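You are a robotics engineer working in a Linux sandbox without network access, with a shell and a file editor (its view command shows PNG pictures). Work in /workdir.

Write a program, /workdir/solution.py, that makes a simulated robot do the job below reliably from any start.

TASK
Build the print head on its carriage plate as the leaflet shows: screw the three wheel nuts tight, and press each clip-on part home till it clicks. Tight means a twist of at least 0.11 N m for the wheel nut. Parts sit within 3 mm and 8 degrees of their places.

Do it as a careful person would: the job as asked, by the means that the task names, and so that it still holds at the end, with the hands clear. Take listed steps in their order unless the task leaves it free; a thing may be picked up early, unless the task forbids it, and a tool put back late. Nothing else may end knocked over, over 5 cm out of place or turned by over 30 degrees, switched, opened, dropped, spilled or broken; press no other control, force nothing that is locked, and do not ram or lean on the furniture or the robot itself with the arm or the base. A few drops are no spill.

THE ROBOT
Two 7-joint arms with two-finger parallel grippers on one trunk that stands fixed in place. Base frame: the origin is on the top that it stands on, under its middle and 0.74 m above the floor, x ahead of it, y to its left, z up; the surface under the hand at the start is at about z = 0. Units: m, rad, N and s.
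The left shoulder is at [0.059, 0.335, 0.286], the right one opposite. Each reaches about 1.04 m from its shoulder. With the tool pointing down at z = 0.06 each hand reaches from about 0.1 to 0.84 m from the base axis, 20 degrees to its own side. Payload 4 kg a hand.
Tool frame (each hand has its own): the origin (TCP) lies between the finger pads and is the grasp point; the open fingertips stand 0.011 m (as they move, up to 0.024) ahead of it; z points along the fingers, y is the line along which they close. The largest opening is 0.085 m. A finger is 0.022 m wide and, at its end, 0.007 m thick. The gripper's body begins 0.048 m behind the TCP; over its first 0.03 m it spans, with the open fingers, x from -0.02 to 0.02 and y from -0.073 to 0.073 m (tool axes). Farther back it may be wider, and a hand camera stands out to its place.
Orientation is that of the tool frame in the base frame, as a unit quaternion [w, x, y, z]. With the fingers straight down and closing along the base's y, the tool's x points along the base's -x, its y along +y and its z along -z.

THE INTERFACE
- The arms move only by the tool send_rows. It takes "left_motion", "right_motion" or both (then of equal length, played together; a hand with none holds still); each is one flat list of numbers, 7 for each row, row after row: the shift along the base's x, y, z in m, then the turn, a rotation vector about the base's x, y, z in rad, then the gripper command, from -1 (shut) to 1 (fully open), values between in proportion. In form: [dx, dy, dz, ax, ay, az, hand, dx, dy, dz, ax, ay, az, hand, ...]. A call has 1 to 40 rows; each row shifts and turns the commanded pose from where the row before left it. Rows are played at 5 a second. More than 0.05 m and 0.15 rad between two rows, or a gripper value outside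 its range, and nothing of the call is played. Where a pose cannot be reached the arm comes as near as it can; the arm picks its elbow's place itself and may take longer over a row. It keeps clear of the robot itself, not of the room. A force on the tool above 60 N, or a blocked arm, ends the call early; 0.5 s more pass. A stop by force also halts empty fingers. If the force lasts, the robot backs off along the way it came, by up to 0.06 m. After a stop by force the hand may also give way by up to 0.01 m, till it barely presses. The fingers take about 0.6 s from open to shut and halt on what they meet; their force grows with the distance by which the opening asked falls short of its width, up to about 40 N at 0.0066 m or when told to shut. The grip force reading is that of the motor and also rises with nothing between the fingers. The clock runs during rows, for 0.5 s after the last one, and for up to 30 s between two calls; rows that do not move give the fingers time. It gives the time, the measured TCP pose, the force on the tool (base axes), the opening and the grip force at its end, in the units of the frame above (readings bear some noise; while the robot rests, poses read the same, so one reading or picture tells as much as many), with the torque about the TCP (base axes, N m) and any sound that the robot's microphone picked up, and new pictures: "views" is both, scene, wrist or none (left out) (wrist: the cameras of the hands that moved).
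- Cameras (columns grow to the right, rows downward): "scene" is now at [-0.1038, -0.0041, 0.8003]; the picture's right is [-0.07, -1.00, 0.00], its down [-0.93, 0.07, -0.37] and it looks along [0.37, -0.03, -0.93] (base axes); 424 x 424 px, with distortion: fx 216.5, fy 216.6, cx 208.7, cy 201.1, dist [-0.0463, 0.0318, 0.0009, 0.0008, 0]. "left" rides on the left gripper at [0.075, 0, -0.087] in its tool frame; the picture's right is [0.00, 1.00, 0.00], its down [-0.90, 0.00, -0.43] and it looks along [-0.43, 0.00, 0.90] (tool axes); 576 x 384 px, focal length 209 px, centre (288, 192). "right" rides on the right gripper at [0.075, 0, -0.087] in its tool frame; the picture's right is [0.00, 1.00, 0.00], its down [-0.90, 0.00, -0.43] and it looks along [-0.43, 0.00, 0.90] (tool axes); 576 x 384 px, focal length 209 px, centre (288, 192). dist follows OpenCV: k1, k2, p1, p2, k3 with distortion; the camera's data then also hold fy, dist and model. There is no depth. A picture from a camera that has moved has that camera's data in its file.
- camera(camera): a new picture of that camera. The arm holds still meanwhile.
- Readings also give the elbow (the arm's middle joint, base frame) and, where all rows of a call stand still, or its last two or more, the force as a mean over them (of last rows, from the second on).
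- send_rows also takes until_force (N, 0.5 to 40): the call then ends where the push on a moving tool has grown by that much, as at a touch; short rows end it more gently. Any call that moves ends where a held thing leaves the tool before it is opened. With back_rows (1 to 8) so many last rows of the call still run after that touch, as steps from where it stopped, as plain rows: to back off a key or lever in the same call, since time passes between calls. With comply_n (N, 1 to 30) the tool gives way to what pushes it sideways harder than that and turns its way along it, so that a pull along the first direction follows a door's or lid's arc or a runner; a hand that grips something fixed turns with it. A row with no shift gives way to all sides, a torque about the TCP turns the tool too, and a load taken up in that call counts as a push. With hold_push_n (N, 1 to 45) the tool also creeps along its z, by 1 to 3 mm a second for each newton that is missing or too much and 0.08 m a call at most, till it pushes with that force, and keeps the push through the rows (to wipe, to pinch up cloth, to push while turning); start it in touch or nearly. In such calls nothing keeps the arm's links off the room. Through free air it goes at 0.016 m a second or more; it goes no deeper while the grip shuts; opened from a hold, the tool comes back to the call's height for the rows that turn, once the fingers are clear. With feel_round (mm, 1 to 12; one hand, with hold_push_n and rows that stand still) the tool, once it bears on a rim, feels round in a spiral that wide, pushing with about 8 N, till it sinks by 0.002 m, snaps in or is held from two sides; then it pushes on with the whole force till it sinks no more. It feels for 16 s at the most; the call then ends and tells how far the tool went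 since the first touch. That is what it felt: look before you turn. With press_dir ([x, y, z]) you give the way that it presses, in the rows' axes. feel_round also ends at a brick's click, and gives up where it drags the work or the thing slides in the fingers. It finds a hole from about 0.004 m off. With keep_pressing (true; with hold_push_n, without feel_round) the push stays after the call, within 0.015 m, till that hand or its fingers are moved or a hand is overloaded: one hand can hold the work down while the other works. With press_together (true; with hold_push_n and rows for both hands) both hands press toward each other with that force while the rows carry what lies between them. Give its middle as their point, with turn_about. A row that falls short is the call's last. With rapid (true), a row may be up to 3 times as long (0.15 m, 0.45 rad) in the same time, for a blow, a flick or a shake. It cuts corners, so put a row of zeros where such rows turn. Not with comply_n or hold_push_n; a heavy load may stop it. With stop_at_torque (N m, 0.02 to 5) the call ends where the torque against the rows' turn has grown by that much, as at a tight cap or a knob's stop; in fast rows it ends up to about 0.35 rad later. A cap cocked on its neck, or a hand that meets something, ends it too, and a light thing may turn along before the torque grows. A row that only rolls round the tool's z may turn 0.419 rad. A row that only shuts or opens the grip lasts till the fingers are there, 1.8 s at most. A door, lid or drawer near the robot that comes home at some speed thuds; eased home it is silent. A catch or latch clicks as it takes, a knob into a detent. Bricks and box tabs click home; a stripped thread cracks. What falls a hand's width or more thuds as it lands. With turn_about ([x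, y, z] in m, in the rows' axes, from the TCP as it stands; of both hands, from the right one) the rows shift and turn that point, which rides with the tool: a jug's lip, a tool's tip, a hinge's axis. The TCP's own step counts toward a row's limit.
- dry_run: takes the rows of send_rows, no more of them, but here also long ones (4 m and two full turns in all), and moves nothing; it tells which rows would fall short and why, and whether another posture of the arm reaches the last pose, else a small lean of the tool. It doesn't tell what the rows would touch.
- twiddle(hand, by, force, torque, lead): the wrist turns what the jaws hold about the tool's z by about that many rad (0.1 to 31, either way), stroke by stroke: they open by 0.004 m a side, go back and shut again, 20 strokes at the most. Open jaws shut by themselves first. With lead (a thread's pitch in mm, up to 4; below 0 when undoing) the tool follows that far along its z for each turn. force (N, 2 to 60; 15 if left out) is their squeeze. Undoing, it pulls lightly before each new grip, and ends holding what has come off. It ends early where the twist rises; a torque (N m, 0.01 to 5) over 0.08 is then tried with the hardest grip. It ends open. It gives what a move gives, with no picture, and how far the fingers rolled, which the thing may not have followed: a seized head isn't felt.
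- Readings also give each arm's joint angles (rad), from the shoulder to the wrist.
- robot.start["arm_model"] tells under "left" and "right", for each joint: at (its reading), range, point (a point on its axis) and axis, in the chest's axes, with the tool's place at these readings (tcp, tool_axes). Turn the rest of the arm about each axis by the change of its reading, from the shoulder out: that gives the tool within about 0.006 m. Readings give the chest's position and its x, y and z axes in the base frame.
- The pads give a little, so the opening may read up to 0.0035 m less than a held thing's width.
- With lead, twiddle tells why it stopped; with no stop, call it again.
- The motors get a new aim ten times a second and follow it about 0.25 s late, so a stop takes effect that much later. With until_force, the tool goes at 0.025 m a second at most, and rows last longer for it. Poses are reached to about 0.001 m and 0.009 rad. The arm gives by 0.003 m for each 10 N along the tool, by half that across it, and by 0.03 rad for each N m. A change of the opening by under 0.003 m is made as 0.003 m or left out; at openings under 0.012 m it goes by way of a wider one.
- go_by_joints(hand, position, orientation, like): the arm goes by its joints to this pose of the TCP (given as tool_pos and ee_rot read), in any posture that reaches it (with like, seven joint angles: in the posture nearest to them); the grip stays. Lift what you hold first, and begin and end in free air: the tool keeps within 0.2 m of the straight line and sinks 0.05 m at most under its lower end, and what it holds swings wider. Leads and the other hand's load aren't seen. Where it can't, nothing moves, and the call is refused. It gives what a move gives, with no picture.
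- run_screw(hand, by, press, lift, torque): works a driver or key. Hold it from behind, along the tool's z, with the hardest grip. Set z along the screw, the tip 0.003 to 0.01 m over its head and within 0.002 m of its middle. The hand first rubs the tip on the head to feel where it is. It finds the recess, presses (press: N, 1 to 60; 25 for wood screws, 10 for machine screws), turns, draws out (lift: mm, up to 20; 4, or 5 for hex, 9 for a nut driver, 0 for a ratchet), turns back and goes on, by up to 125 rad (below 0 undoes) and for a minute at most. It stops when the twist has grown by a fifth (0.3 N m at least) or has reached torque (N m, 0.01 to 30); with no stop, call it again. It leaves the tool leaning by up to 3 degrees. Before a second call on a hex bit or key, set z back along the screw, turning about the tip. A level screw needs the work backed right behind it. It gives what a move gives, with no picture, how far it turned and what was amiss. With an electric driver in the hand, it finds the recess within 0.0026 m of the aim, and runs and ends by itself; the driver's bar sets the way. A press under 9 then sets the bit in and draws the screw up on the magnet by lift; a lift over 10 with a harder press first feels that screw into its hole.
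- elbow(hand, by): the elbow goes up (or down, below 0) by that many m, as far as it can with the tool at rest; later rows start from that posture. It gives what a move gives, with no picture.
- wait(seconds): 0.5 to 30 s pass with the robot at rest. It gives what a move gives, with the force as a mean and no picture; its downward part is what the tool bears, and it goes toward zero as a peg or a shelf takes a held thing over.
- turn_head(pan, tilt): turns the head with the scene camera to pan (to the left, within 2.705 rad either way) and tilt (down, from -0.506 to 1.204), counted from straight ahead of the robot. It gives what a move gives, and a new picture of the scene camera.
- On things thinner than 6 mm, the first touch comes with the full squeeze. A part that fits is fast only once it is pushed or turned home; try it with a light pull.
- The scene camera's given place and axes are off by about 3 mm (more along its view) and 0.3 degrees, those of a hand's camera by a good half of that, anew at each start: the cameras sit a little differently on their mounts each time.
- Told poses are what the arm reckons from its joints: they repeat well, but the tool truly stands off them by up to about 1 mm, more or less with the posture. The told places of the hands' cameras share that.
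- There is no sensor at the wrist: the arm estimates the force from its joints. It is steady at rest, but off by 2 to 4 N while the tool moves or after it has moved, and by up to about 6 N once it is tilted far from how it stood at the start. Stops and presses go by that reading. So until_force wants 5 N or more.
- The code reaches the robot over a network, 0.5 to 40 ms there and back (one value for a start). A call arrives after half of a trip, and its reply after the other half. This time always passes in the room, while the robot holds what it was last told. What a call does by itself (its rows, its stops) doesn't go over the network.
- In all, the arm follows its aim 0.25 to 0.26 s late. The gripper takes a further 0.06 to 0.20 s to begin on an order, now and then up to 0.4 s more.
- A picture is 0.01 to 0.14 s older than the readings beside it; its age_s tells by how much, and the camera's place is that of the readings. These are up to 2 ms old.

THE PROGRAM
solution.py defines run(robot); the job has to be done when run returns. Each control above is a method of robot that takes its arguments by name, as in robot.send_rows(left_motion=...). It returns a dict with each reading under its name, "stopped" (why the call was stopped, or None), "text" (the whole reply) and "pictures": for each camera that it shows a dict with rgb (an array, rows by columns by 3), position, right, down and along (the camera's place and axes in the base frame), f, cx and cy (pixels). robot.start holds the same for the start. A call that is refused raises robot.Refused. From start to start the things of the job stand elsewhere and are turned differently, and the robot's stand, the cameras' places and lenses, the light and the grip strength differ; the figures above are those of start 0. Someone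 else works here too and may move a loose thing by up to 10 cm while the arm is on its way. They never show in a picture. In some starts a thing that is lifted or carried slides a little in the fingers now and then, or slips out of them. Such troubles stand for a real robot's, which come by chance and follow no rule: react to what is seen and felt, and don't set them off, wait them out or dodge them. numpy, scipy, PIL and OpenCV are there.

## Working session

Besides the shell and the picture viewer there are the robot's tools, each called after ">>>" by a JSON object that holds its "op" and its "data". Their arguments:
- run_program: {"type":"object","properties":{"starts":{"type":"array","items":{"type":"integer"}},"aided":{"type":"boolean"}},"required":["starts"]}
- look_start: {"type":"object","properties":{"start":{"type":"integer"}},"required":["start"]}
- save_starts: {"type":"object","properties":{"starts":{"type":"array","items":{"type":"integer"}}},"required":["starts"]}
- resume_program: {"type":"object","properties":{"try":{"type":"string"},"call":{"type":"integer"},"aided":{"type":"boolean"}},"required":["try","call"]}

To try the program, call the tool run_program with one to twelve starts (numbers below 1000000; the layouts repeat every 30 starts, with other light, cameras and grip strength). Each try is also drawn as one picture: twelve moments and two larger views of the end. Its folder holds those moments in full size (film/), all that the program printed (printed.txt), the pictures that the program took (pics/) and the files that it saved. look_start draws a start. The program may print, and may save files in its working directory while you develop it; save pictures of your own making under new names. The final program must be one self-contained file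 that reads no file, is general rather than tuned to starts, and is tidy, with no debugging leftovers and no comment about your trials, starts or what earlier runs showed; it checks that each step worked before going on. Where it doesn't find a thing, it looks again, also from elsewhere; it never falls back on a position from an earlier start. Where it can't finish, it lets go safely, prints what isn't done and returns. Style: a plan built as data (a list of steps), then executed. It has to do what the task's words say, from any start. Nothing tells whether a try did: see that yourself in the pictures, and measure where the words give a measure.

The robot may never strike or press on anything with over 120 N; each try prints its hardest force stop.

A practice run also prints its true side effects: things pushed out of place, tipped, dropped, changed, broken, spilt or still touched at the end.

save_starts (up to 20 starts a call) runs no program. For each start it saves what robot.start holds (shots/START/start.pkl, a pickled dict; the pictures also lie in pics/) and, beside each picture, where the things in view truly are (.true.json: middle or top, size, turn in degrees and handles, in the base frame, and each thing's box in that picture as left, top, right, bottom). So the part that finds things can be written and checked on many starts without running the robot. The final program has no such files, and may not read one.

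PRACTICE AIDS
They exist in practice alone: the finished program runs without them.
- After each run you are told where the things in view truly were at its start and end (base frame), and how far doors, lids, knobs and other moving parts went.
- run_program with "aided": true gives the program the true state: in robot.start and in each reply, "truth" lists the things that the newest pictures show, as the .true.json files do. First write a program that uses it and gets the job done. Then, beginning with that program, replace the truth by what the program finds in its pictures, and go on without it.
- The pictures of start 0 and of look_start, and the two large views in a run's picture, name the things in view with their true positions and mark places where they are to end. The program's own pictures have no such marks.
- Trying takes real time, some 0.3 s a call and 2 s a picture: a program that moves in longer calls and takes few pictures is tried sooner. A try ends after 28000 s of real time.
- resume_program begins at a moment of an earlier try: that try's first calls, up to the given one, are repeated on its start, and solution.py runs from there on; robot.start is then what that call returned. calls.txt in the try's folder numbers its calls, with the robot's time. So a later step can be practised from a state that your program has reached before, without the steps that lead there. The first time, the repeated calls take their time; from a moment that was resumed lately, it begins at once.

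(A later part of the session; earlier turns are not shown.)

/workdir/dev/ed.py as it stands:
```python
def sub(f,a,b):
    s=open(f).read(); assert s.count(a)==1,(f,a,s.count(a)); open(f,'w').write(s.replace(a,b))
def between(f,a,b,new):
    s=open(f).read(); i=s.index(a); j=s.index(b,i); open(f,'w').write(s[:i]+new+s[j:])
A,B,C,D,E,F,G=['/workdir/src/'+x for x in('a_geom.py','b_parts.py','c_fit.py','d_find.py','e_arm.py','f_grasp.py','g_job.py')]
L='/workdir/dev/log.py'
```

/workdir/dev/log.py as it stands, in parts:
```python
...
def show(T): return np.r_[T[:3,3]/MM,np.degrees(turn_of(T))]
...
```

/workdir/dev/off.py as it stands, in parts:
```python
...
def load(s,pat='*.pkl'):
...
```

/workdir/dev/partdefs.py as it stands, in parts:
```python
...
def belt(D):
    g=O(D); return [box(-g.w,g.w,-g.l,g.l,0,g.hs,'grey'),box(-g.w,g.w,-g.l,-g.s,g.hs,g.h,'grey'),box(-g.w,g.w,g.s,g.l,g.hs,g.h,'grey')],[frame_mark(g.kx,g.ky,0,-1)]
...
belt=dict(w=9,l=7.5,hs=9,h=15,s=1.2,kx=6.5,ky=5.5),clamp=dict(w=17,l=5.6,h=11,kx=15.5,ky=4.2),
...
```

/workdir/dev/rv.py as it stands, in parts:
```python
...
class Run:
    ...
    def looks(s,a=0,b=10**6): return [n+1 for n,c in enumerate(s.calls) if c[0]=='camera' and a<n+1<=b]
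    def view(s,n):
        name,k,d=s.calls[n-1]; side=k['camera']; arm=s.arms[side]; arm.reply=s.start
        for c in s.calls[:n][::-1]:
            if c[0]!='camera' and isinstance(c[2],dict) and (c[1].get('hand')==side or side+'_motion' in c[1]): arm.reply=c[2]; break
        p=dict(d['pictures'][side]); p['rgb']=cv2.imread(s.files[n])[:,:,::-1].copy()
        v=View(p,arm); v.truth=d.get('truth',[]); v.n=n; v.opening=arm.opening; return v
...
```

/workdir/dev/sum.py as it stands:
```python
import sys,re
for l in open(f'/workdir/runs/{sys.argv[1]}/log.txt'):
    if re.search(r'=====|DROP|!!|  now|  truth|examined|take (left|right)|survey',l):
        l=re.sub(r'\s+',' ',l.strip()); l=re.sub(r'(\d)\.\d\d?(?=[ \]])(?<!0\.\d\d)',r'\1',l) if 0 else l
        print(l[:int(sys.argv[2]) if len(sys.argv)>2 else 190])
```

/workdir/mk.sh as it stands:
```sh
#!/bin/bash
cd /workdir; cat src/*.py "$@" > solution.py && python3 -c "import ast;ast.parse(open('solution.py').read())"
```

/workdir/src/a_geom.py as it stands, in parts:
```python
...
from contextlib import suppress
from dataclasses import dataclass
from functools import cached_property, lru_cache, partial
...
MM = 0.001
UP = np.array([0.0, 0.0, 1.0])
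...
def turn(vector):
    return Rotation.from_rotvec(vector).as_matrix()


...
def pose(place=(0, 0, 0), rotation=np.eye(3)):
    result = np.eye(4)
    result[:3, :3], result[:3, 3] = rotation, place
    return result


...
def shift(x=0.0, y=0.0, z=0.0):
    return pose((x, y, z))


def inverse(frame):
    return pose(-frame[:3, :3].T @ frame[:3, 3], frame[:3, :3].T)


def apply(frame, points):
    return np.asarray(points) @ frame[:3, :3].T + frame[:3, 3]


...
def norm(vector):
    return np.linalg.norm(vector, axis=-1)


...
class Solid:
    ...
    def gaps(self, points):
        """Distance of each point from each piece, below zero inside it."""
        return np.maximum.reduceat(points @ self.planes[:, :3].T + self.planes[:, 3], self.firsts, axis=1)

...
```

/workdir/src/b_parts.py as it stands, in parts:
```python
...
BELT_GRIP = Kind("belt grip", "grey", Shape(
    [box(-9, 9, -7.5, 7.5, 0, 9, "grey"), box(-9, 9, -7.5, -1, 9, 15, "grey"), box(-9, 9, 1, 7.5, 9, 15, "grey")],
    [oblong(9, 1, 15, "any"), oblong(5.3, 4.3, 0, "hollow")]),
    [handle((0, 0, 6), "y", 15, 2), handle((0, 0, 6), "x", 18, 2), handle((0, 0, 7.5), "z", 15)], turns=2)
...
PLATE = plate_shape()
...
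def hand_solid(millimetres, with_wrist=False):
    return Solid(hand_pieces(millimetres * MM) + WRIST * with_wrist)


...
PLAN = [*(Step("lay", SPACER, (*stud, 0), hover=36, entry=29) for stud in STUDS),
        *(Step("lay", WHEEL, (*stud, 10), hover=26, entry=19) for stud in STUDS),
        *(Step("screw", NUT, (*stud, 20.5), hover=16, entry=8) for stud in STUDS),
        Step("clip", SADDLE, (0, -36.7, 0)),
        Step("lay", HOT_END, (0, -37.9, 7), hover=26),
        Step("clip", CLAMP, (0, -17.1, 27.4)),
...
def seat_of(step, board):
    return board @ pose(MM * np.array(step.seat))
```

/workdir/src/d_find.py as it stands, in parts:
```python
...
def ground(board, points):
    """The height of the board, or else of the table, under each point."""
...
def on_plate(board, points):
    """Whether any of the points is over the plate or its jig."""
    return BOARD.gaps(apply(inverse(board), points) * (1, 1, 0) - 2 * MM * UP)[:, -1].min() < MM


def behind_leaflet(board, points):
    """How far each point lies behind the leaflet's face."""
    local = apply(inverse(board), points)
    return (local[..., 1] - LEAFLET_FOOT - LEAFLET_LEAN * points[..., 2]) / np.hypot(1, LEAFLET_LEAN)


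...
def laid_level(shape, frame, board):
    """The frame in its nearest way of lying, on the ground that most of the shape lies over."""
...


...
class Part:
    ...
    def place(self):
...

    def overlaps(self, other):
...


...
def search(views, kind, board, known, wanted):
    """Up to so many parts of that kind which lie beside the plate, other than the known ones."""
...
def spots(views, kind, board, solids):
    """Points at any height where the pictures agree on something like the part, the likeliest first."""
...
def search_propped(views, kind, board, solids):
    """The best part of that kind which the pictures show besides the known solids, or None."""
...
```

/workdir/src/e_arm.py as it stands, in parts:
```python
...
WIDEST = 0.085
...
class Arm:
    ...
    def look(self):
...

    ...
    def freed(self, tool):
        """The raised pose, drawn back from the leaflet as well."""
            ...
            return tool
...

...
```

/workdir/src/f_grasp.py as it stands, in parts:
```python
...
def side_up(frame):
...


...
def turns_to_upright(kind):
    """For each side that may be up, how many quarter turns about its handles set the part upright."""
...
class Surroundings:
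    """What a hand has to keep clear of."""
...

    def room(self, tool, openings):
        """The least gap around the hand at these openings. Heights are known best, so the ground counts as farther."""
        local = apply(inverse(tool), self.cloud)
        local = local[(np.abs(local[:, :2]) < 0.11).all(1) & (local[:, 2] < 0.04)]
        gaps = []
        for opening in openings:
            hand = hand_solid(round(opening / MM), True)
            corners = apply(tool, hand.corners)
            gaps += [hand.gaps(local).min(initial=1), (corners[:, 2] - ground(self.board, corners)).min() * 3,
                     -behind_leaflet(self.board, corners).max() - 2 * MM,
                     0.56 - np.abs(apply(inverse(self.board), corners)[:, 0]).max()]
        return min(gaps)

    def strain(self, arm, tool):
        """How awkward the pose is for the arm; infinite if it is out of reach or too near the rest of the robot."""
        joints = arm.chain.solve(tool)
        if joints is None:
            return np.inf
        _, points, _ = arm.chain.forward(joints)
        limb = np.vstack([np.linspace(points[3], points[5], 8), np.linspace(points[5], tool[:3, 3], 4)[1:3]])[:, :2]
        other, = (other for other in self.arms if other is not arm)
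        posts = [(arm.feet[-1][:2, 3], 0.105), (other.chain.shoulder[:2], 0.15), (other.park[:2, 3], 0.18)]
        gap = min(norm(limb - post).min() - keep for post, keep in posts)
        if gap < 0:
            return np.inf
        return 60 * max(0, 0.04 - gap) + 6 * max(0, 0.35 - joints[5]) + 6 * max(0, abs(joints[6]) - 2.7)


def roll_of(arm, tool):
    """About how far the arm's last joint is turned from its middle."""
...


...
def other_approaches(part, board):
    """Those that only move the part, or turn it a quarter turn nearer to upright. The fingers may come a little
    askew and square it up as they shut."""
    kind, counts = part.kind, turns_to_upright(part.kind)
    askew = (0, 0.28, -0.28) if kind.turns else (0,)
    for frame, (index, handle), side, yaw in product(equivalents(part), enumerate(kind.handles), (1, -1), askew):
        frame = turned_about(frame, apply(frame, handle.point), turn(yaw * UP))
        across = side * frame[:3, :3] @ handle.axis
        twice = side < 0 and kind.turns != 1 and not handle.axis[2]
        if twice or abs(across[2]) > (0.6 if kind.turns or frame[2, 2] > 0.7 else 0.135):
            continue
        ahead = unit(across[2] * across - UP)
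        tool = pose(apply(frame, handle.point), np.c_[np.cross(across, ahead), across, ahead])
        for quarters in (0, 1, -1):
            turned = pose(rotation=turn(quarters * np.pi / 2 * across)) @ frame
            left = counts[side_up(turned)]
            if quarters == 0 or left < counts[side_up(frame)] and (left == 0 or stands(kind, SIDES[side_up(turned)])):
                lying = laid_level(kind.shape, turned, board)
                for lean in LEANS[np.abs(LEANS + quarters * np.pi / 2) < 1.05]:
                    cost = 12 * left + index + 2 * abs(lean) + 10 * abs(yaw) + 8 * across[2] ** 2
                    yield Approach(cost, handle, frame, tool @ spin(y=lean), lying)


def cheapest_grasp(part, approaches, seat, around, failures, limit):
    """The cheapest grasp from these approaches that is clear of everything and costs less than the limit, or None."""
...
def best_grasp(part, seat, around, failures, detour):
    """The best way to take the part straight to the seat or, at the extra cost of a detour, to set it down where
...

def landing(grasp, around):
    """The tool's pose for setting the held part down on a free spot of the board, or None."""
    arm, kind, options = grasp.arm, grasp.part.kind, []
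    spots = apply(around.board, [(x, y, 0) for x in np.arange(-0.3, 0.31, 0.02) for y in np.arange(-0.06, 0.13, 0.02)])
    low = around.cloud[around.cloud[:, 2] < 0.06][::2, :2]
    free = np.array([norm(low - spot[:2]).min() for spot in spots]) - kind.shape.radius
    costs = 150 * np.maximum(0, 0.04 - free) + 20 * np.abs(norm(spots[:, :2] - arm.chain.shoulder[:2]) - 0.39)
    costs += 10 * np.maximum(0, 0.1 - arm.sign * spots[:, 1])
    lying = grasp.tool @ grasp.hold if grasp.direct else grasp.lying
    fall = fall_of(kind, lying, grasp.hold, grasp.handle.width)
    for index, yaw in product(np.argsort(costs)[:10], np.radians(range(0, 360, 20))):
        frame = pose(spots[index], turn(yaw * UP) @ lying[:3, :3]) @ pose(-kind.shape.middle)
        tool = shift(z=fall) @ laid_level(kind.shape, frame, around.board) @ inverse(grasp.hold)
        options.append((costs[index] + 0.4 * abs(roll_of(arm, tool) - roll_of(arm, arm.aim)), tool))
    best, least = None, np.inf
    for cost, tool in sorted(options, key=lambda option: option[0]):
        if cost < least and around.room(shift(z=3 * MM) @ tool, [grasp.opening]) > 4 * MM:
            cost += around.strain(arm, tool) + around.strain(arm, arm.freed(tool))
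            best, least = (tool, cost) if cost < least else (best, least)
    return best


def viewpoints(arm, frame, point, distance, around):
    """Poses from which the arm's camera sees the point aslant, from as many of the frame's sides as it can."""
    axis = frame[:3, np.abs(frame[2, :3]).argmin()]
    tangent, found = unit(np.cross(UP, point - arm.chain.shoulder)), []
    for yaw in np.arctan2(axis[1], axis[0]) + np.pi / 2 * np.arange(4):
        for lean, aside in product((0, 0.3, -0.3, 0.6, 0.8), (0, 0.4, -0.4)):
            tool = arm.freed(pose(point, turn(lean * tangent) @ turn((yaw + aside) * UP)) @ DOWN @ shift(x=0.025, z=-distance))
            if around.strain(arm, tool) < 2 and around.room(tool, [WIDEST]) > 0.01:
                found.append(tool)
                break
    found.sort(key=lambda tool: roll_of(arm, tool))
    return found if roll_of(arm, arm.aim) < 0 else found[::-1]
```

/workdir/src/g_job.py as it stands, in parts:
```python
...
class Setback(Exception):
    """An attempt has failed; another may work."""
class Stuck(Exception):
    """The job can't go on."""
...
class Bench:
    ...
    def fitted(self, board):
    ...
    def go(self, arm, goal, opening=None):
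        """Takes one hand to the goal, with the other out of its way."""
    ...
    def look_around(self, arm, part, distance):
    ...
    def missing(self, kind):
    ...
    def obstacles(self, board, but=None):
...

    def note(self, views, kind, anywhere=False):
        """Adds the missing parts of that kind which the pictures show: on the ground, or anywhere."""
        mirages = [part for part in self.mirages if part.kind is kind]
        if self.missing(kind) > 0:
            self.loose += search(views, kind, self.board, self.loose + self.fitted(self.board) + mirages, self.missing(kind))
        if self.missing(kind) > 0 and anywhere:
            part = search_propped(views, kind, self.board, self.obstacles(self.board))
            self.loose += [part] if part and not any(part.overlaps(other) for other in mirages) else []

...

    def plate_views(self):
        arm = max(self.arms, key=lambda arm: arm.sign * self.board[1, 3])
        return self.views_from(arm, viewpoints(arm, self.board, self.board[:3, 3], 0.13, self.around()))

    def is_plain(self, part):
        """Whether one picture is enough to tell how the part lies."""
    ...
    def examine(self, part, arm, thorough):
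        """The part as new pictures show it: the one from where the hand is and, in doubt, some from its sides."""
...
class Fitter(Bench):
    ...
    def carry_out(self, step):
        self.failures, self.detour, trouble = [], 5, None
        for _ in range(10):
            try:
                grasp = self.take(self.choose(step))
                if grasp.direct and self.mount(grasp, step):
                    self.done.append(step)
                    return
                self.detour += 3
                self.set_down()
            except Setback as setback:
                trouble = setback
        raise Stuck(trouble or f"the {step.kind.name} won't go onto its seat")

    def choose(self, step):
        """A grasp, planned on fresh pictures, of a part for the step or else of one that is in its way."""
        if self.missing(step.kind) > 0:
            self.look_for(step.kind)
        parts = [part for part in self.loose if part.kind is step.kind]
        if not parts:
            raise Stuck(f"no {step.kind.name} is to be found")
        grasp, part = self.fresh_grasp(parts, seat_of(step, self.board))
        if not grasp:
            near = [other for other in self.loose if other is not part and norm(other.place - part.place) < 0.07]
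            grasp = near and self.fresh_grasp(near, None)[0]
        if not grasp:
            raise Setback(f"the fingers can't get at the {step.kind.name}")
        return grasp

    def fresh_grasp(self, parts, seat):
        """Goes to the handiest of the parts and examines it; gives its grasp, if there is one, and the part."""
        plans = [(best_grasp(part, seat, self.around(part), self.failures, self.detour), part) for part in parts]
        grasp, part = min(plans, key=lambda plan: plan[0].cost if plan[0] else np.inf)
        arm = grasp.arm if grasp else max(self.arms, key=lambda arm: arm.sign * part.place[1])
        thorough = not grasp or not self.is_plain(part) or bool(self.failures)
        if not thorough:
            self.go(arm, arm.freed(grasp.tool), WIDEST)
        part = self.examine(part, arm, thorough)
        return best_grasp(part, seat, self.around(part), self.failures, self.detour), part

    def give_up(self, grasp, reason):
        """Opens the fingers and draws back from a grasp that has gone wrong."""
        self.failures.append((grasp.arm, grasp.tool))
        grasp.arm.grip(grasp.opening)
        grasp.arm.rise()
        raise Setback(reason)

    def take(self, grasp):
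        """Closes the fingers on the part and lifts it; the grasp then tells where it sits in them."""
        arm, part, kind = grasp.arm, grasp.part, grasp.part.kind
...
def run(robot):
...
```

```bash
cd /workdir
python3 dev/sum.py 016_start35 170 | awk '/===== 8/,/===== 9/' | head -50; cat dev/p1.py
```

```text
[503 1219s c342] ===== 8 nut
[512 1246s c351] examined nut [ 345.64 -133.18 23.21] up [-1. -0. -0.] score 0.51 moved 2.4 | truth off [-1.36 -0.18 0.21] yaw 0 tilt 90
[512 1246s c362] take right DETOUR up->[-0. -1. 0.] cost 22.7 lean 0 slide -0.0 depth 1.5 w 21 open 27
[521 1275s c362] now ['nut [ 429.96 -247.62 15.54] up [-0.99 -0.1 -0.02] score 0.67']
[521 1275s c362] truth [([0.376, -0.129, 0.045], -158.0, 0), ([0.433, -0.248, 0.019], 94.0, 90), ([0.376, -0.059, 0.045], 89.0, 0)]
[521 1275s c362] !! the nut has slipped out of the fingers
[529 1295s c365] examined nut [ 431.53 -247.4 18.78] up [-0.97 0.24 -0.02] score 0.64 moved 3.6 | truth off [-1.47 0.6 -0.22] yaw 0 tilt 90
[529 1295s c365] take right DETOUR up->[ 0. -1. -0.] cost 20.4 lean 0 slide -0.0 depth 4.0 w 21 open 33
[546 1331s c367] examined nut [ 438.75 -253.44 19.16] up [-1. 0. -0.] score 0.68 moved 1.0 | truth off [-1.25 0.56 0.16] yaw 0 tilt 90
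[546 1331s c368] take right DETOUR up->[-0. -1. -0.] cost 23.8 lean -0 slide 0.0 depth 4.0 w 21 open 33
[563 1371s c370] examined nut [ 437.78 -254.88 18.05] up [-1. 0.04 -0. ] score 0.72 moved 1.6 | truth off [-1.22 0.12 -0.95] yaw 0 tilt 90
[563 1371s c370] take right DETOUR up->[-0. -1. -0.] cost 26.8 lean 2 slide -0.0 depth 4.0 w 21 open 33
[580 1409s c372] examined nut [ 437.9 -254.29 17.62] up [-1. 0.07 -0.06] score 0.52 moved 2.0 | truth off [-2.1 0.71 -1.38] yaw 0 tilt 90
[580 1409s c373] take right DETOUR up->[-0. -1. -0.] cost 29.8 lean 0 slide -0.0 depth 4.0 w 21 open 33
[597 1448s c375] examined nut [ 440.68 -254.02 19.2 ] up [-1. 0. -0.] score 0.68 moved 2.5 | truth off [-1.32 -0.02 0.2 ] yaw 0 tilt 90
[597 1448s c375] take right DETOUR up->[-0. -1. -0.] cost 32.8 lean 0 slide -0.0 depth 4.0 w 21 open 33
[614 1486s c377] examined nut [ 438.34 -254.24 19.16] up [-0. -1. -0.] score 0.67 moved 0.6 | truth off [-0.66 0.76 0.16] yaw 0 tilt 90
[614 1486s c378] take right DETOUR up->[ 0. -1. 0.] cost 35.8 lean 0 slide 0.0 depth 4.0 w 21 open 33
[631 1525s c380] examined nut [ 437.86 -254.69 18.46] up [-0.97 0.23 -0.03] score 0.65 moved 1.4 | truth off [-1.14 0.31 -0.54] yaw 0 tilt 90
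[631 1525s c380] take right DETOUR up->[ 0. -1. -0.] cost 38.9 lean 2 slide 0.0 depth 4.0 w 21 open 33
[648 1564s c382] examined nut [ 439.67 -253.74 19.2 ] up [-1. 0. -0.] score 0.67 moved 0.9 | truth off [-1.33 0.26 0.2 ] yaw 0 tilt 90
[648 1564s c383] take right DETOUR up->[-0. -1. -0.] cost 41.8 lean 0 slide -0.0 depth 4.0 w 21 open 33
[665 1603s c385] examined nut [ 438.05 -254.35 18.23] up [-1. 0.06 0.03] score 0.68 moved 1.5 | truth off [-0.95 0.65 -0.77] yaw 0 tilt 90
[665 1603s c385] take right DETOUR up->[-0. -1. 0.] cost 44.8 lean 0 slide -0.0 depth 4.0 w 21 open 33
[674 1624s c386] !! STUCK 8 the nut has slipped out of the fingers
[674 1624s c386] ===== 9 saddle
exec(open('dev/off.py').read())
def detect(s):
    f=f'dev/parts_{s}.pkl'
    if not os.path.exists(f):
        V,T=load(s); B=calibrate(V,find_board(V)); known=[]
        for k in SEARCH_ORDER: known+=search(V,k,B,known,sum(st.kind is k for st in PLAN))
        pickle.dump((B,[(p.kind.name,p.frame,p.score) for p in known]),open(f,'wb'))
    B,ps=pickle.load(open(f,'rb')); return B,[Part(KEY[n.replace(' ','')],F,sc) for n,F,sc in ps]
class R: pass
def bench(s):
    r=R(); r.start=pickle.load(open(f'shots/{s%30}/start.pkl','rb')); b=Fitter(r); b.board,b.loose=detect(s)
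    for a in b.arms: a.board=b.board; a.aim=a.park
    return b
def desc(g):
    lean=np.degrees(np.arccos(-g.tool[2,2]))*np.sign(-g.tool[2,0]); h=apply(g.hold,g.handle.point)
    return f"{g.arm.side[0]}{'' if g.direct else 'T'}{g.cost:.1f}"+(f"/l{lean:.0f}" if abs(lean)>3 else '')+(f"/s{h[0]/MM:.0f}" if abs(h[0])>1e-3 else '')
if __name__=='__main__':
  for s in map(int,sys.argv[1:]):
    b=bench(s); t0=time.time(); print('==',s,end=' ')
    for step in PLAN:
        print(step.kind.name[:2],end=':')
        for it in range(4):
            plans=[(best_grasp(p,seat_of(step,b.board),b.around(p),[],5+3*it),p) for p in b.loose if p.kind is step.kind]
            g,p=min(plans,key=lambda x:x[0].cost if x[0] else 99); b.loose.remove(p)
            if not g: print('NONE',p.place,end=''); break
            print(desc(g) if g.cost>3 or it else '',end='')
            if g.direct: break
            g.arm.aim=g.arm.freed(g.tool); L=landing(g,b.around())
            if L is None: print(' NOLAND',end=''); break
            F=laid_level(p.kind.shape,L@g.hold,b.board); b.loose.append(Part(p.kind,F,1)); print(f"({p.place[0]:.2f},{p.place[1]:.2f})>",end='')
        b.done.append(step); print(end=' ')
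    print(f'[{time.time()-t0:.0f}s]')
```

```bash
cd /workdir; export OPENBLAS_NUM_THREADS=1; grep -n "belt" runs/016_start34/log.txt | cut -c1-200 | tail -22; cat > dev/p2.py <<'E'
exec(open('/workdir/dev/rv.py').read())
import cProfile,pstats
R=Run('016_start34'); arms=list(R.arms.values()); b=arms[0].board
for a in arms: a.reply=R.start; a.aim=a.park
fit_=[Part(s.kind,seat_of(s,b),1) for s in PLAN[:17]]
around=Surroundings(b,arms,fit_); print(len(around.cloud))
n=int(sys.argv[1]); V=[R.view(x) for x in R.looks(0,n)[-4:]]
solids=[(PLATE,b)]+[(p.kind.shape,p.frame) for p in fit_]
p=search_propped(V,BELT_GRIP,b,solids); print(show(p.frame),p.score)
pickle.dump(p.frame,open('dev/belt.pkl','wb'))
E
```

```text
693:[1240 2653s c677] examined belt grip [397.15 145.03  16.49] up [ 0. -0.  1.] score 0.50 moved 0.5 
699:[1247 2663s c677] DROP belt grip [319.37 -64.34  71.17]
700:[1251 2668s c677] look_for belt grip
702:[1262 2696s c703]   now ['belt grip [320.8  -11.11  22.1 ] up [-1.   -0.01  0.02] score 0.38 PROPPED']
704:[1262 2696s c703] !! the belt grip has slipped out of the fingers
706:[1271 2749s c1025] examined belt grip [321.95 -11.31  22.35] up [-1.   -0.02  0.05] score 0.59 PROPPED moved 1.2 | truth off [-13.05 -72.31   1.35] yaw -23 tilt 0
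707:[1271 2749s c1377] !! the fingers can't get at the belt grip
709:[1279 2792s c1732] examined belt grip [321.96 -11.24  22.47] up [-1.   -0.02  0.04] score 0.54 PROPPED moved 0.1 | truth off [-13.04 -72.24   1.47] yaw -23 tilt 0
710:[1279 2792s c2107] !! the fingers can't get at the belt grip
712:[1287 2837s c2443] examined belt grip [322.06 -11.15  21.99] up [-1.   -0.02  0.05] score 0.57 PROPPED moved 0.5 | truth off [-12.94 -72.15   0.99] yaw -26 tilt 0
713:[1287 2837s c2802] !! the fingers can't get at the belt grip
715:[1295 2880s c3118] examined belt grip [322.   -11.06  21.98] up [-1.   -0.02  0.04] score 0.52 PROPPED moved 0.1 | truth off [-13.   -72.06   0.98] yaw -24 tilt 0
716:[1295 2880s c3440] !! the fingers can't get at the belt grip
718:[1303 2925s c3803] examined belt grip [321.89 -11.29  22.28] up [-1.   -0.02  0.05] score 0.52 PROPPED moved 0.4 | truth off [-13.11 -72.29   1.28] yaw -24 tilt 0
719:[1303 2925s c4145] !! the fingers can't get at the belt grip
721:[1311 2968s c4517] examined belt grip [321.98 -10.94  22.  ] up [-1.   -0.02  0.05] score 0.40 PROPPED moved 0.5 | truth off [-13.02 -71.94   1.  ] yaw -22 tilt 0
722:[1311 2968s c4828] !! the fingers can't get at the belt grip
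724:[1319 3013s c5191] examined belt grip [321.9  -11.11  22.18] up [-1.   -0.04 -0.02] score 0.42 PROPPED moved 0.3 | truth off [-13.1  -72.11   1.18] yaw -22 tilt 0
725:[1319 3013s c5568] !! the fingers can't get at the belt grip
727:[1327 3056s c5937] examined belt grip [322.02 -11.23  22.34] up [-1.   -0.02  0.06] score 0.49 PROPPED moved 0.2 | truth off [-12.98 -72.23   1.34] yaw -25 tilt 0
728:[1327 3056s c6295] !! the fingers can't get at the belt grip
729:[1327 3056s c6295] !! STUCK 18 the fingers can't get at the belt grip
```

```bash
cd /workdir; export OPENBLAS_NUM_THREADS=1; python3 dev/p2.py 1271; cat > dev/p3.py <<'E'
exec(open('/workdir/dev/rv.py').read())
import cProfile,pstats
R=Run('016_start34'); arms=list(R.arms.values()); b=arms[0].board
for a in arms: a.reply=R.start; a.aim=a.park
fit_=[Part(s.kind,seat_of(s,b),1) for s in PLAN[:17]]
around=Surroundings(b,arms,fit_); p=Part(BELT_GRIP,pickle.load(open('dev/belt.pkl','rb')),1,True)
A=list(other_approaches(p,b)); print(len(A))
cProfile.run('g=cheapest_grasp(p,A[::int(sys.argv[1])],None,around,[],np.inf)','prof'); print(g and g.cost)
pstats.Stats('prof').sort_stats('cumtime').print_stats(12); os.remove('prof')
E
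python3 dev/p3.py 10 | cut -c1-130 | grep -v '^$'
```

```text
14473
[327.26 -16.11  21.15 -33.76 -83.03 -36.62] 0.4795789430376905
336
None
Fri Jan  1 13:33:53 2027    prof
         891924 function calls (891916 primitive calls) in 38.711 seconds
   Ordered by: cumulative time
   List reduced from 164 to 12 due to restriction <12>
   ncalls  tottime  percall  cumtime  percall filename:lineno(function)
        1    0.000    0.000   38.711   38.711 {built-in method builtins.exec}
        1    0.000    0.000   38.711   38.711 <string>:1(<module>)
        1    0.186    0.186   38.711   38.711 <string>:142(cheapest_grasp)
     2342    1.054    0.000   37.035    0.016 <string>:62(room)
     9368   18.344    0.002   32.858    0.004 <string>:133(gaps)
     9368   14.514    0.002   14.514    0.002 {method 'reduceat' of 'numpy.ufunc' objects}
     4684    0.908    0.000    1.995    0.000 <string>:174(ground)
   147978    1.470    0.000    1.470    0.000 {method 'reduce' of 'numpy.ufunc' objects}
     2342    0.014    0.000    1.026    0.000 {built-in method builtins.any}
     7026    0.053    0.000    1.012    0.000 <string>:166(<genexpr>)
    39814    0.037    0.000    0.868    0.000 {method 'all' of 'numpy.ndarray' objects}
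```

```bash
cd /workdir; export OPENBLAS_NUM_THREADS=1; cat > dev/e1.py <<'E'
exec(open('/workdir/dev/ed.py').read())
between(F,'    def room(self','    def strain(self','''    def room(self, tool, openings):
        """The least gap around the hand at these openings, or some gap below zero. Heights are known best, so the
        ground counts as farther."""
        hands = [hand_solid(round(opening / MM), True) for opening in openings]
        for sparseness in (37, 7, 1):
            local = apply(inverse(tool), self.cloud[::sparseness])
            local = local[(np.abs(local[:, :2]) < 0.11).all(1) & (local[:, 2] < 0.04)]
            gap = min(hand.gaps(local).min(initial=1) for hand in hands)
            if gap < 0:
                return gap
        corners = apply(tool, np.vstack([hand.corners for hand in hands]))
        return min(gap, (corners[:, 2] - ground(self.board, corners)).min() * 3,
                   -behind_leaflet(self.board, corners).max() - 2 * MM,
                   0.56 - np.abs(apply(inverse(self.board), corners)[:, 0]).max())

''')
sub(F,'LEANS = ','QUARTER_TURN = 12       # the cost of each one that a part still lacks to be upright\nLEANS = ')
sub(F,'cost = 12 * left +','cost = QUARTER_TURN * left +')
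sub(F,'''def landing(grasp, around):''','''def easy_to_right(part, around):
    lacking = turns_to_upright(part.kind)[side_up(part.frame)]
    return lacking == 0 or bool(cheapest_grasp(part, list(other_approaches(part, around.board)), None, around, [],
                                               QUARTER_TURN * lacking - 4))


def landing(grasp, around):''')
between(F,'        frame = pose(spots[index], turn','def viewpoints','''        frame = pose(spots[index], turn(yaw * UP) @ lying[:3, :3]) @ pose(-kind.shape.middle)
        frame = laid_level(kind.shape, frame, around.board)
        tool = shift(z=fall) @ frame @ inverse(grasp.hold)
        options.append((costs[index] + 0.4 * abs(roll_of(arm, tool) - roll_of(arm, arm.aim)), frame, tool))
    best, least = None, np.inf
    for cost, frame, tool in sorted(options, key=lambda option: option[0]):
        if cost < least and around.room(shift(z=3 * MM) @ tool, [grasp.opening]) > 4 * MM:
            cost += around.strain(arm, tool) + around.strain(arm, arm.freed(tool))
            cost += 5 * (cost < least and not easy_to_right(Part(kind, frame, 1.0), around))
            best, least = (tool, cost) if cost < least else (best, least)
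    return best


''')
# fallen flag, clear the plate first
between(G,'    def note(self','    def plate_views','''    def note(self, views, kind, fallen=False):
        """Adds the missing parts of that kind which the pictures show. Fallen ones may lie on other things."""
        mirages = [part for part in self.mirages if part.kind is kind]
        if self.missing(kind) > 0:
            found = search(views, kind, self.board, self.loose + self.fitted(self.board) + mirages, self.missing(kind))
            self.loose += [replace(part, fallen=fallen) for part in found]
        if self.missing(kind) > 0 and fallen and len(views) > 1:
            part = search_propped(views, kind, self.board, self.obstacles(self.board))
            self.loose += [part] if part and not any(part.overlaps(other) for other in mirages) else []

    def look_for(self, kind, arm=None, last=None):
        """Looks for missing parts: where the arm last had one, and then all over the table."""
        rounds = [lambda: [arm.look()], lambda: self.look_around(arm, last, 0.13)] if arm else []
        views = []
        for more in rounds + [partial(self.survey, 0), self.plate_views, partial(self.survey, 0.7), partial(self.survey, -0.7)]:
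            views += more()
            self.note(views, kind, True)
            if self.missing(kind) <= 0:
                return
        self.mirages.clear()
        self.note(views, kind, True)

''')
sub(A,'import dataclass','import dataclass, replace')
E
python3 dev/e1.py; python3 dev/p3.py 10 | cut -c1-130 | grep -v '^$' | head -12; python3 dev/p1.py 7 14 27 19
```

```text
336
None
Fri Jan  1 13:34:27 2027    prof
         379576 function calls (379568 primitive calls) in 1.801 seconds
   Ordered by: cumulative time
   List reduced from 164 to 12 due to restriction <12>
   ncalls  tottime  percall  cumtime  percall filename:lineno(function)
        1    0.000    0.000    1.801    1.801 {built-in method builtins.exec}
        1    0.000    0.000    1.801    1.801 <string>:1(<module>)
        1    0.031    0.031    1.801    1.801 <string>:145(cheapest_grasp)
     9412    0.323    0.000    1.121    0.000 <string>:133(gaps)
     9412    0.798    0.000    0.798    0.000 {method 'reduceat' of 'numpy.ufunc' objects}
== 7 sp: sp:r3.8/s-4 sp:lT6.8/l23/s4(0.10,0.16)>l0.4 wh: wh: wh: nu: nu: nu:lT18.1/l8(0.35,0.39)>lT10.2/l38(0.40,0.14)>l0.3 sa: ho:l3.2 cl:rT11.2/l30/s7(0.19,-0.28)>r1.0 sh: fa: gu:rT6.5/l15/s4(0.30,-0.33)>r0.8 bl: pr: be: be:l3.8 [10s]
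== 14 sp: sp:r3.0 sp:lT6.2/l8/s4(0.11,0.10)>l0.4 wh: wh: wh: nu: nu: nu:lT22.6/s-7(0.51,0.21)>lT10.1/l38(0.38,0.11)>l0.4 sa:rT5.7/l15(0.13,-0.16)>r0.5 ho:l4.5 cl:rT9.8/l23/s7(0.19,-0.32)>r0.5 sh: fa: gu: bl: pr: be: be: [12s]
== 27 sp: sp:lT7.8/l45/s4(0.22,0.31)>l0.4 sp:lT10.9/l38/s4(0.19,0.27)>l0.4 wh: wh:lT5.8/l8/s4(0.27,0.26)>l0.4 wh:lT6.9/l30/s4(0.12,0.24)>l0.4 nu: nu: nu:lT6.6/l15/s4(0.29,0.40)>l0.3 sa: ho: cl:l5.0/s-4 sh: fa: gu: bl: pr: be: be:r3.5 [24s]
== 19 sp: sp: sp:lT6.2/l15(0.26,0.30)>l0.5 wh: wh: wh:lT7.2/l38/s4(0.14,0.30)>l0.5 nu: nu: nu: sa: ho:l6.4 cl:rT6.5/l30/s4(0.18,-0.31)>r0.5 sh: fa: gu: bl:r3.3/s7 pr: be: be:l3.9 [9s]
```

```bash
cd /workdir; export OPENBLAS_NUM_THREADS=1; cat > dev/e1.py <<'E'
exec(open('/workdir/dev/ed.py').read())
between(G,'    def choose(self','    def give_up','''    def choose(self, step):
        """A grasp, planned on fresh pictures: of a part that has fallen onto the plate, of one for the step, or else
        of one that is in its way."""
        if self.missing(step.kind) > 0:
            self.look_for(step.kind)
        parts = [part for part in self.loose if part.kind is step.kind]
        if not parts:
            raise Stuck(f"no {step.kind.name} is to be found")
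        grasp, part = self.fresh_grasp(list(filter(self.is_on_plate, self.loose)) or parts, step)
        if not grasp:
            near = [other for other in self.loose if other is not part and norm(other.place - part.place) < 0.07]
            grasp = near and self.fresh_grasp(near, step)[0]
        if not grasp:
            raise Setback(f"the fingers can't get at the {part.kind.name}")
        return grasp

    def is_on_plate(self, part):
        return on_plate(self.board, apply(part.frame, part.kind.shape.cloud))

    def plan_grasp(self, part, step):
        seat = seat_of(step, self.board) if part.kind is step.kind and not self.is_on_plate(part) else None
        return best_grasp(part, seat, self.around(part), self.failures, self.detour)

    def fresh_grasp(self, parts, step):
        """Goes to the handiest of the parts and examines it; gives its grasp, if there is one, and the part."""
        plans = [(self.plan_grasp(part, step), part) for part in parts]
        grasp, part = min(plans, key=lambda plan: plan[0].cost if plan[0] else np.inf)
        arm = grasp.arm if grasp else max(self.arms, key=lambda arm: arm.sign * part.place[1])
        thorough = not grasp or not self.is_plain(part) or bool(self.failures)
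        if not thorough:
            self.go(arm, arm.freed(grasp.tool), WIDEST)
        part = self.examine(part, arm, thorough)
        return self.plan_grasp(part, step), part

''')
sub(G,'for _ in range(10):','for _ in range(14):')
E
python3 dev/e1.py; cp -r src src_v4; ./mk.sh dev/log.py
```

```text
(no output)
```

>>> {"op": "run_program", "data": {"starts": [17,19,3,4], "aided": true}}

```text
start 17: the program ran to its end; ended at 1509 s after 590 calls; force stops 0; side effects: none; picture: runs/017_start17/film.png
truly, at the start (base frame, m): wheel spacer middle [0.177, 0.227, 0.014], turned 100.0 degrees; carriage wheel middle [0.268, 0.135, 0.014], turned -90.0 degrees; carriage wheel middle [0.24, 0.196, 0.014], turned -27.0 degrees; wheel spacer middle [0.218, 0.314, 0.014], turned 68.0 degrees; carriage wheel middle [0.4, 0.255, 0.014], turned -99.0 degrees; hot end middle [0.056, -0.108, 0.011], turned -172.0 degrees; wheel nut middle [0.337, 0.195, 0.016], turned 147.0 degrees; wheel nut middle [0.373, 0.301, 0.016], turned -13.0 degrees; wheel nut middle [0.322, 0.102, 0.016], turned -95.0 degrees; hot end saddle middle [0.197, -0.13, 0.025], turned -74.0 degrees; hot end clamp middle [0.087, -0.255, 0.006], turned -94.0 degrees; fan shroud middle [0.307, -0.114, 0.028], turned -23.0 degrees; hot end fan middle [0.281, -0.182, 0.014], turned 153.0 degrees; fan guard middle [0.23, -0.206, 0.014], turned -1.0 degrees; bed probe middle [0.331, 0.346, 0.017], turned -98.0 degrees; part blower middle [0.344, -0.297, 0.016], turned 35.0 degrees
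truly, at the end (base frame, m): wheel spacer middle [0.326, -0.03, 0.018], turned 88.0 degrees; carriage wheel middle [0.286, 0.005, 0.028], turned -44.0 degrees; wheel spacer middle [0.286, 0.005, 0.018], turned 12.0 degrees; carriage wheel middle [0.326, -0.03, 0.028], turned -125.0 degrees; wheel nut middle [0.287, 0.005, 0.041], turned 116.0 degrees; wheel nut middle [0.327, -0.03, 0.041], turned -67.0 degrees; hot end saddle middle [0.231, 0.005, 0.029], turned -90.0 degrees; fan shroud middle [0.226, 0.005, 0.032], turned -90.0 degrees; fan guard middle [0.226, 0.005, 0.056], turned 0.0 degrees; bed probe middle [0.22, 0.055, 0.021], turned -90.0 degrees; part blower middle [0.22, -0.041, 0.02], turned -90.0 degrees; belt grip middle [0.285, -0.051, 0.021], turned -90.0 degrees; belt grip middle [0.285, 0.061, 0.021], turned 90.0 degrees; yellow filament refill middle [0.603, -0.525, 0.075], turned -95.0 degrees; purple filament refill middle [0.603, -0.525, 0.025], turned -87.0 degrees; spiral vase middle [0.633, 0.47, 0.035], turned 90.0 degrees
The print head is built.
sim 1509s real 2860s cpu 74s rss 434 calls 590 ['the wheel is not between the fingers', 'the wheel is not where it was', 'no mount hot end', 'no mount shroud', 'slid blower', 'no mount blower']

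start 19: the program ran to its end; ended at 1679 s after 603 calls; force stops 0; side effects: none; picture: runs/017_start19/film.png
truly, at the start (base frame, m): wheel spacer middle [0.258, 0.185, 0.014], turned -90.0 degrees; carriage wheel middle [0.299, 0.243, 0.014], turned 44.0 degrees; wheel spacer middle [0.321, -0.038, 0.014], turned 116.0 degrees; carriage wheel middle [0.144, 0.301, 0.005], turned -88.0 degrees; wheel spacer middle [0.258, 0.295, 0.014], turned -90.0 degrees; carriage wheel middle [0.356, 0.336, 0.014], turned 38.0 degrees; hot end middle [0.139, -0.152, 0.011], turned 49.0 degrees; wheel nut middle [0.435, 0.341, 0.016], turned 50.0 degrees; wheel nut middle [0.365, 0.381, 0.016], turned 42.0 degrees; wheel nut middle [0.413, 0.384, 0.016], turned -170.0 degrees; hot end saddle middle [0.246, -0.124, 0.025], turned 170.0 degrees; hot end clamp middle [0.182, -0.311, 0.006], turned -89.0 degrees; fan shroud middle [0.403, -0.274, 0.028], turned -156.0 degrees; hot end fan middle [0.331, -0.123, 0.014], turned 93.0 degrees; fan guard middle [0.321, -0.277, 0.014], turned 15.0 degrees; bed probe middle [0.299, 0.445, 0.007], turned 110.0 degrees
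truly, at the end (base frame, m): wheel spacer middle [0.377, 0.02, 0.018], turned -107.0 degrees; carriage wheel middle [0.377, 0.02, 0.028], turned 24.0 degrees; carriage wheel middle [0.336, 0.055, 0.028], turned 180.0 degrees; wheel spacer middle [0.336, 0.055, 0.018], turned -114.0 degrees; wheel nut middle [0.337, 0.055, 0.041], turned -15.0 degrees; wheel nut middle [0.377, 0.02, 0.041], turned 142.0 degrees; hot end saddle middle [0.281, 0.055, 0.029], turned -90.0 degrees; fan shroud middle [0.276, 0.055, 0.032], turned -90.0 degrees; fan guard middle [0.276, 0.055, 0.056], turned 90.0 degrees; bed probe middle [0.27, 0.105, 0.021], turned -90.0 degrees; part blower middle [0.27, 0.01, 0.02], turned -90.0 degrees; belt grip middle [0.334, 0.111, 0.021], turned 90.0 degrees; belt grip middle [0.335, -0.001, 0.021], turned -90.0 degrees; yellow filament refill middle [0.653, -0.475, 0.075], turned -95.0 degrees; purple filament refill middle [0.653, -0.475, 0.025], turned -87.0 degrees; spiral vase middle [0.683, 0.52, 0.035], turned 90.0 degrees
The print head is built.
sim 1679s real 2969s cpu 157s rss 431 calls 603 ['the wheel is not between the fingers', 'the hot end is not where it was', 'the blower has slipped out of the fingers', 'the probe has slipped out of the fingers', 'the probe has slipped out of the fingers']

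start 3: the program ran to its end; ended at 1423 s after 519 calls; force stops 0; side effects: none; picture: runs/017_start3/film.png
truly, at the start (base frame, m): wheel spacer middle [0.258, 0.135, 0.014], turned -90.0 degrees; carriage wheel middle [0.318, 0.135, 0.014], turned -90.0 degrees; carriage wheel middle [0.318, 0.19, 0.014], turned -90.0 degrees; carriage wheel middle [0.353, 0.237, 0.014], turned -86.0 degrees; hot end middle [0.25, -0.201, 0.02], turned 111.0 degrees; wheel nut middle [0.299, 0.351, 0.016], turned -146.0 degrees; wheel nut middle [0.327, 0.3, 0.016], turned -13.0 degrees; wheel nut middle [0.429, 0.277, 0.016], turned -24.0 degrees; hot end saddle middle [0.125, -0.155, 0.016], turned -94.0 degrees; hot end clamp middle [0.244, -0.301, 0.015], turned 104.0 degrees; fan shroud middle [0.32, -0.346, 0.023], turned 90.0 degrees; hot end fan middle [0.355, -0.219, 0.014], turned 130.0 degrees; fan guard middle [0.299, -0.286, 0.014], turned 162.0 degrees; bed probe middle [0.384, 0.34, 0.017], turned -53.0 degrees; part blower middle [0.414, -0.318, 0.016], turned -143.0 degrees; belt grip middle [0.467, 0.156, 0.017], turned 115.0 degrees
truly, at the end (base frame, m): carriage wheel middle [0.377, 0.039, 0.028], turned -96.0 degrees; carriage wheel middle [0.337, 0.004, 0.028], turned -109.0 degrees; carriage wheel middle [0.377, -0.031, 0.028], turned -114.0 degrees; hot end middle [0.28, 0.005, 0.031], turned -90.0 degrees; wheel nut middle [0.337, 0.005, 0.041], turned -112.0 degrees; wheel nut middle [0.377, -0.03, 0.041], turned -64.0 degrees; wheel nut middle [0.377, 0.04, 0.041], turned -100.0 degrees; hot end saddle middle [0.281, 0.005, 0.029], turned -90.0 degrees; hot end clamp middle [0.302, 0.005, 0.046], turned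 90.0 degrees; fan shroud middle [0.276, 0.005, 0.032], turned 90.0 degrees; hot end fan middle [0.276, 0.005, 0.052], turned 180.0 degrees; fan guard middle [0.276, 0.005, 0.056], turned 180.0 degrees; bed probe middle [0.27, 0.055, 0.021], turned -90.0 degrees; part blower middle [0.27, -0.041, 0.02], turned -92.0 degrees; belt grip middle [0.335, -0.051, 0.021], turned 90.0 degrees; belt grip middle [0.335, 0.061, 0.021], turned -90.0 degrees
The print head is built.
sim 1423s real 2681s cpu 91s rss 433 calls 519 ['the nut is not between the fingers', 'the nut is not where it was']

start 4: the program ran to its end; ended at 1477 s after 547 calls; force stops 0; side effects: none; picture: runs/017_start4/film.png
truly, at the start (base frame, m): wheel spacer middle [0.315, -0.088, 0.014], turned 57.0 degrees; carriage wheel middle [0.155, 0.194, 0.005], turned -76.0 degrees; wheel spacer middle [0.225, 0.219, 0.014], turned -176.0 degrees; carriage wheel middle [0.318, 0.19, 0.014], turned -90.0 degrees; wheel spacer middle [0.269, 0.297, 0.014], turned -17.0 degrees; carriage wheel middle [0.372, 0.281, 0.014], turned -55.0 degrees; hot end middle [0.163, -0.111, 0.011], turned -87.0 degrees; wheel nut middle [0.342, 0.15, 0.016], turned 103.0 degrees; wheel nut middle [0.368, 0.224, 0.016], turned 6.0 degrees; wheel nut middle [0.376, 0.333, 0.016], turned 28.0 degrees; hot end saddle middle [0.258, -0.126, 0.025], turned 110.0 degrees; hot end clamp middle [0.258, -0.265, 0.015], turned -80.0 degrees; fan shroud middle [0.35, -0.351, 0.023], turned 77.0 degrees; hot end fan middle [0.441, -0.221, 0.014], turned -141.0 degrees; fan guard middle [0.328, -0.275, 0.014], turned -82.0 degrees; bed probe middle [0.449, 0.241, 0.017], turned 170.0 degrees
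truly, at the end (base frame, m): carriage wheel middle [0.336, 0.005, 0.028], turned -148.0 degrees; wheel spacer middle [0.376, -0.03, 0.018], turned 177.0 degrees; carriage wheel middle [0.376, -0.03, 0.028], turned -105.0 degrees; wheel spacer middle [0.336, 0.005, 0.018], turned -51.0 degrees; wheel nut middle [0.377, -0.03, 0.041], turned -19.0 degrees; wheel nut middle [0.337, 0.005, 0.041], turned -20.0 degrees; hot end saddle middle [0.281, 0.005, 0.029], turned -90.0 degrees; fan shroud middle [0.276, 0.005, 0.032], turned 90.0 degrees; fan guard middle [0.276, 0.005, 0.056], turned 0.0 degrees; part blower middle [0.27, -0.04, 0.02], turned -90.0 degrees; belt grip middle [0.335, -0.051, 0.021], turned 89.0 degrees; belt grip middle [0.335, 0.061, 0.021], turned -90.0 degrees; yellow filament refill middle [0.653, -0.525, 0.075], turned -95.0 degrees; purple filament refill middle [0.653, -0.525, 0.025], turned -87.0 degrees; spiral vase middle [0.683, 0.47, 0.035], turned 90.0 degrees; spiral vase middle [0.668, 0.565, 0.058], turned 90.0 degrees
The print head is built.
sim 1476s real 2908s cpu 94s rss 436 calls 547 ['slid wheel', 'no mount wheel', 'no mount hot end']
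```

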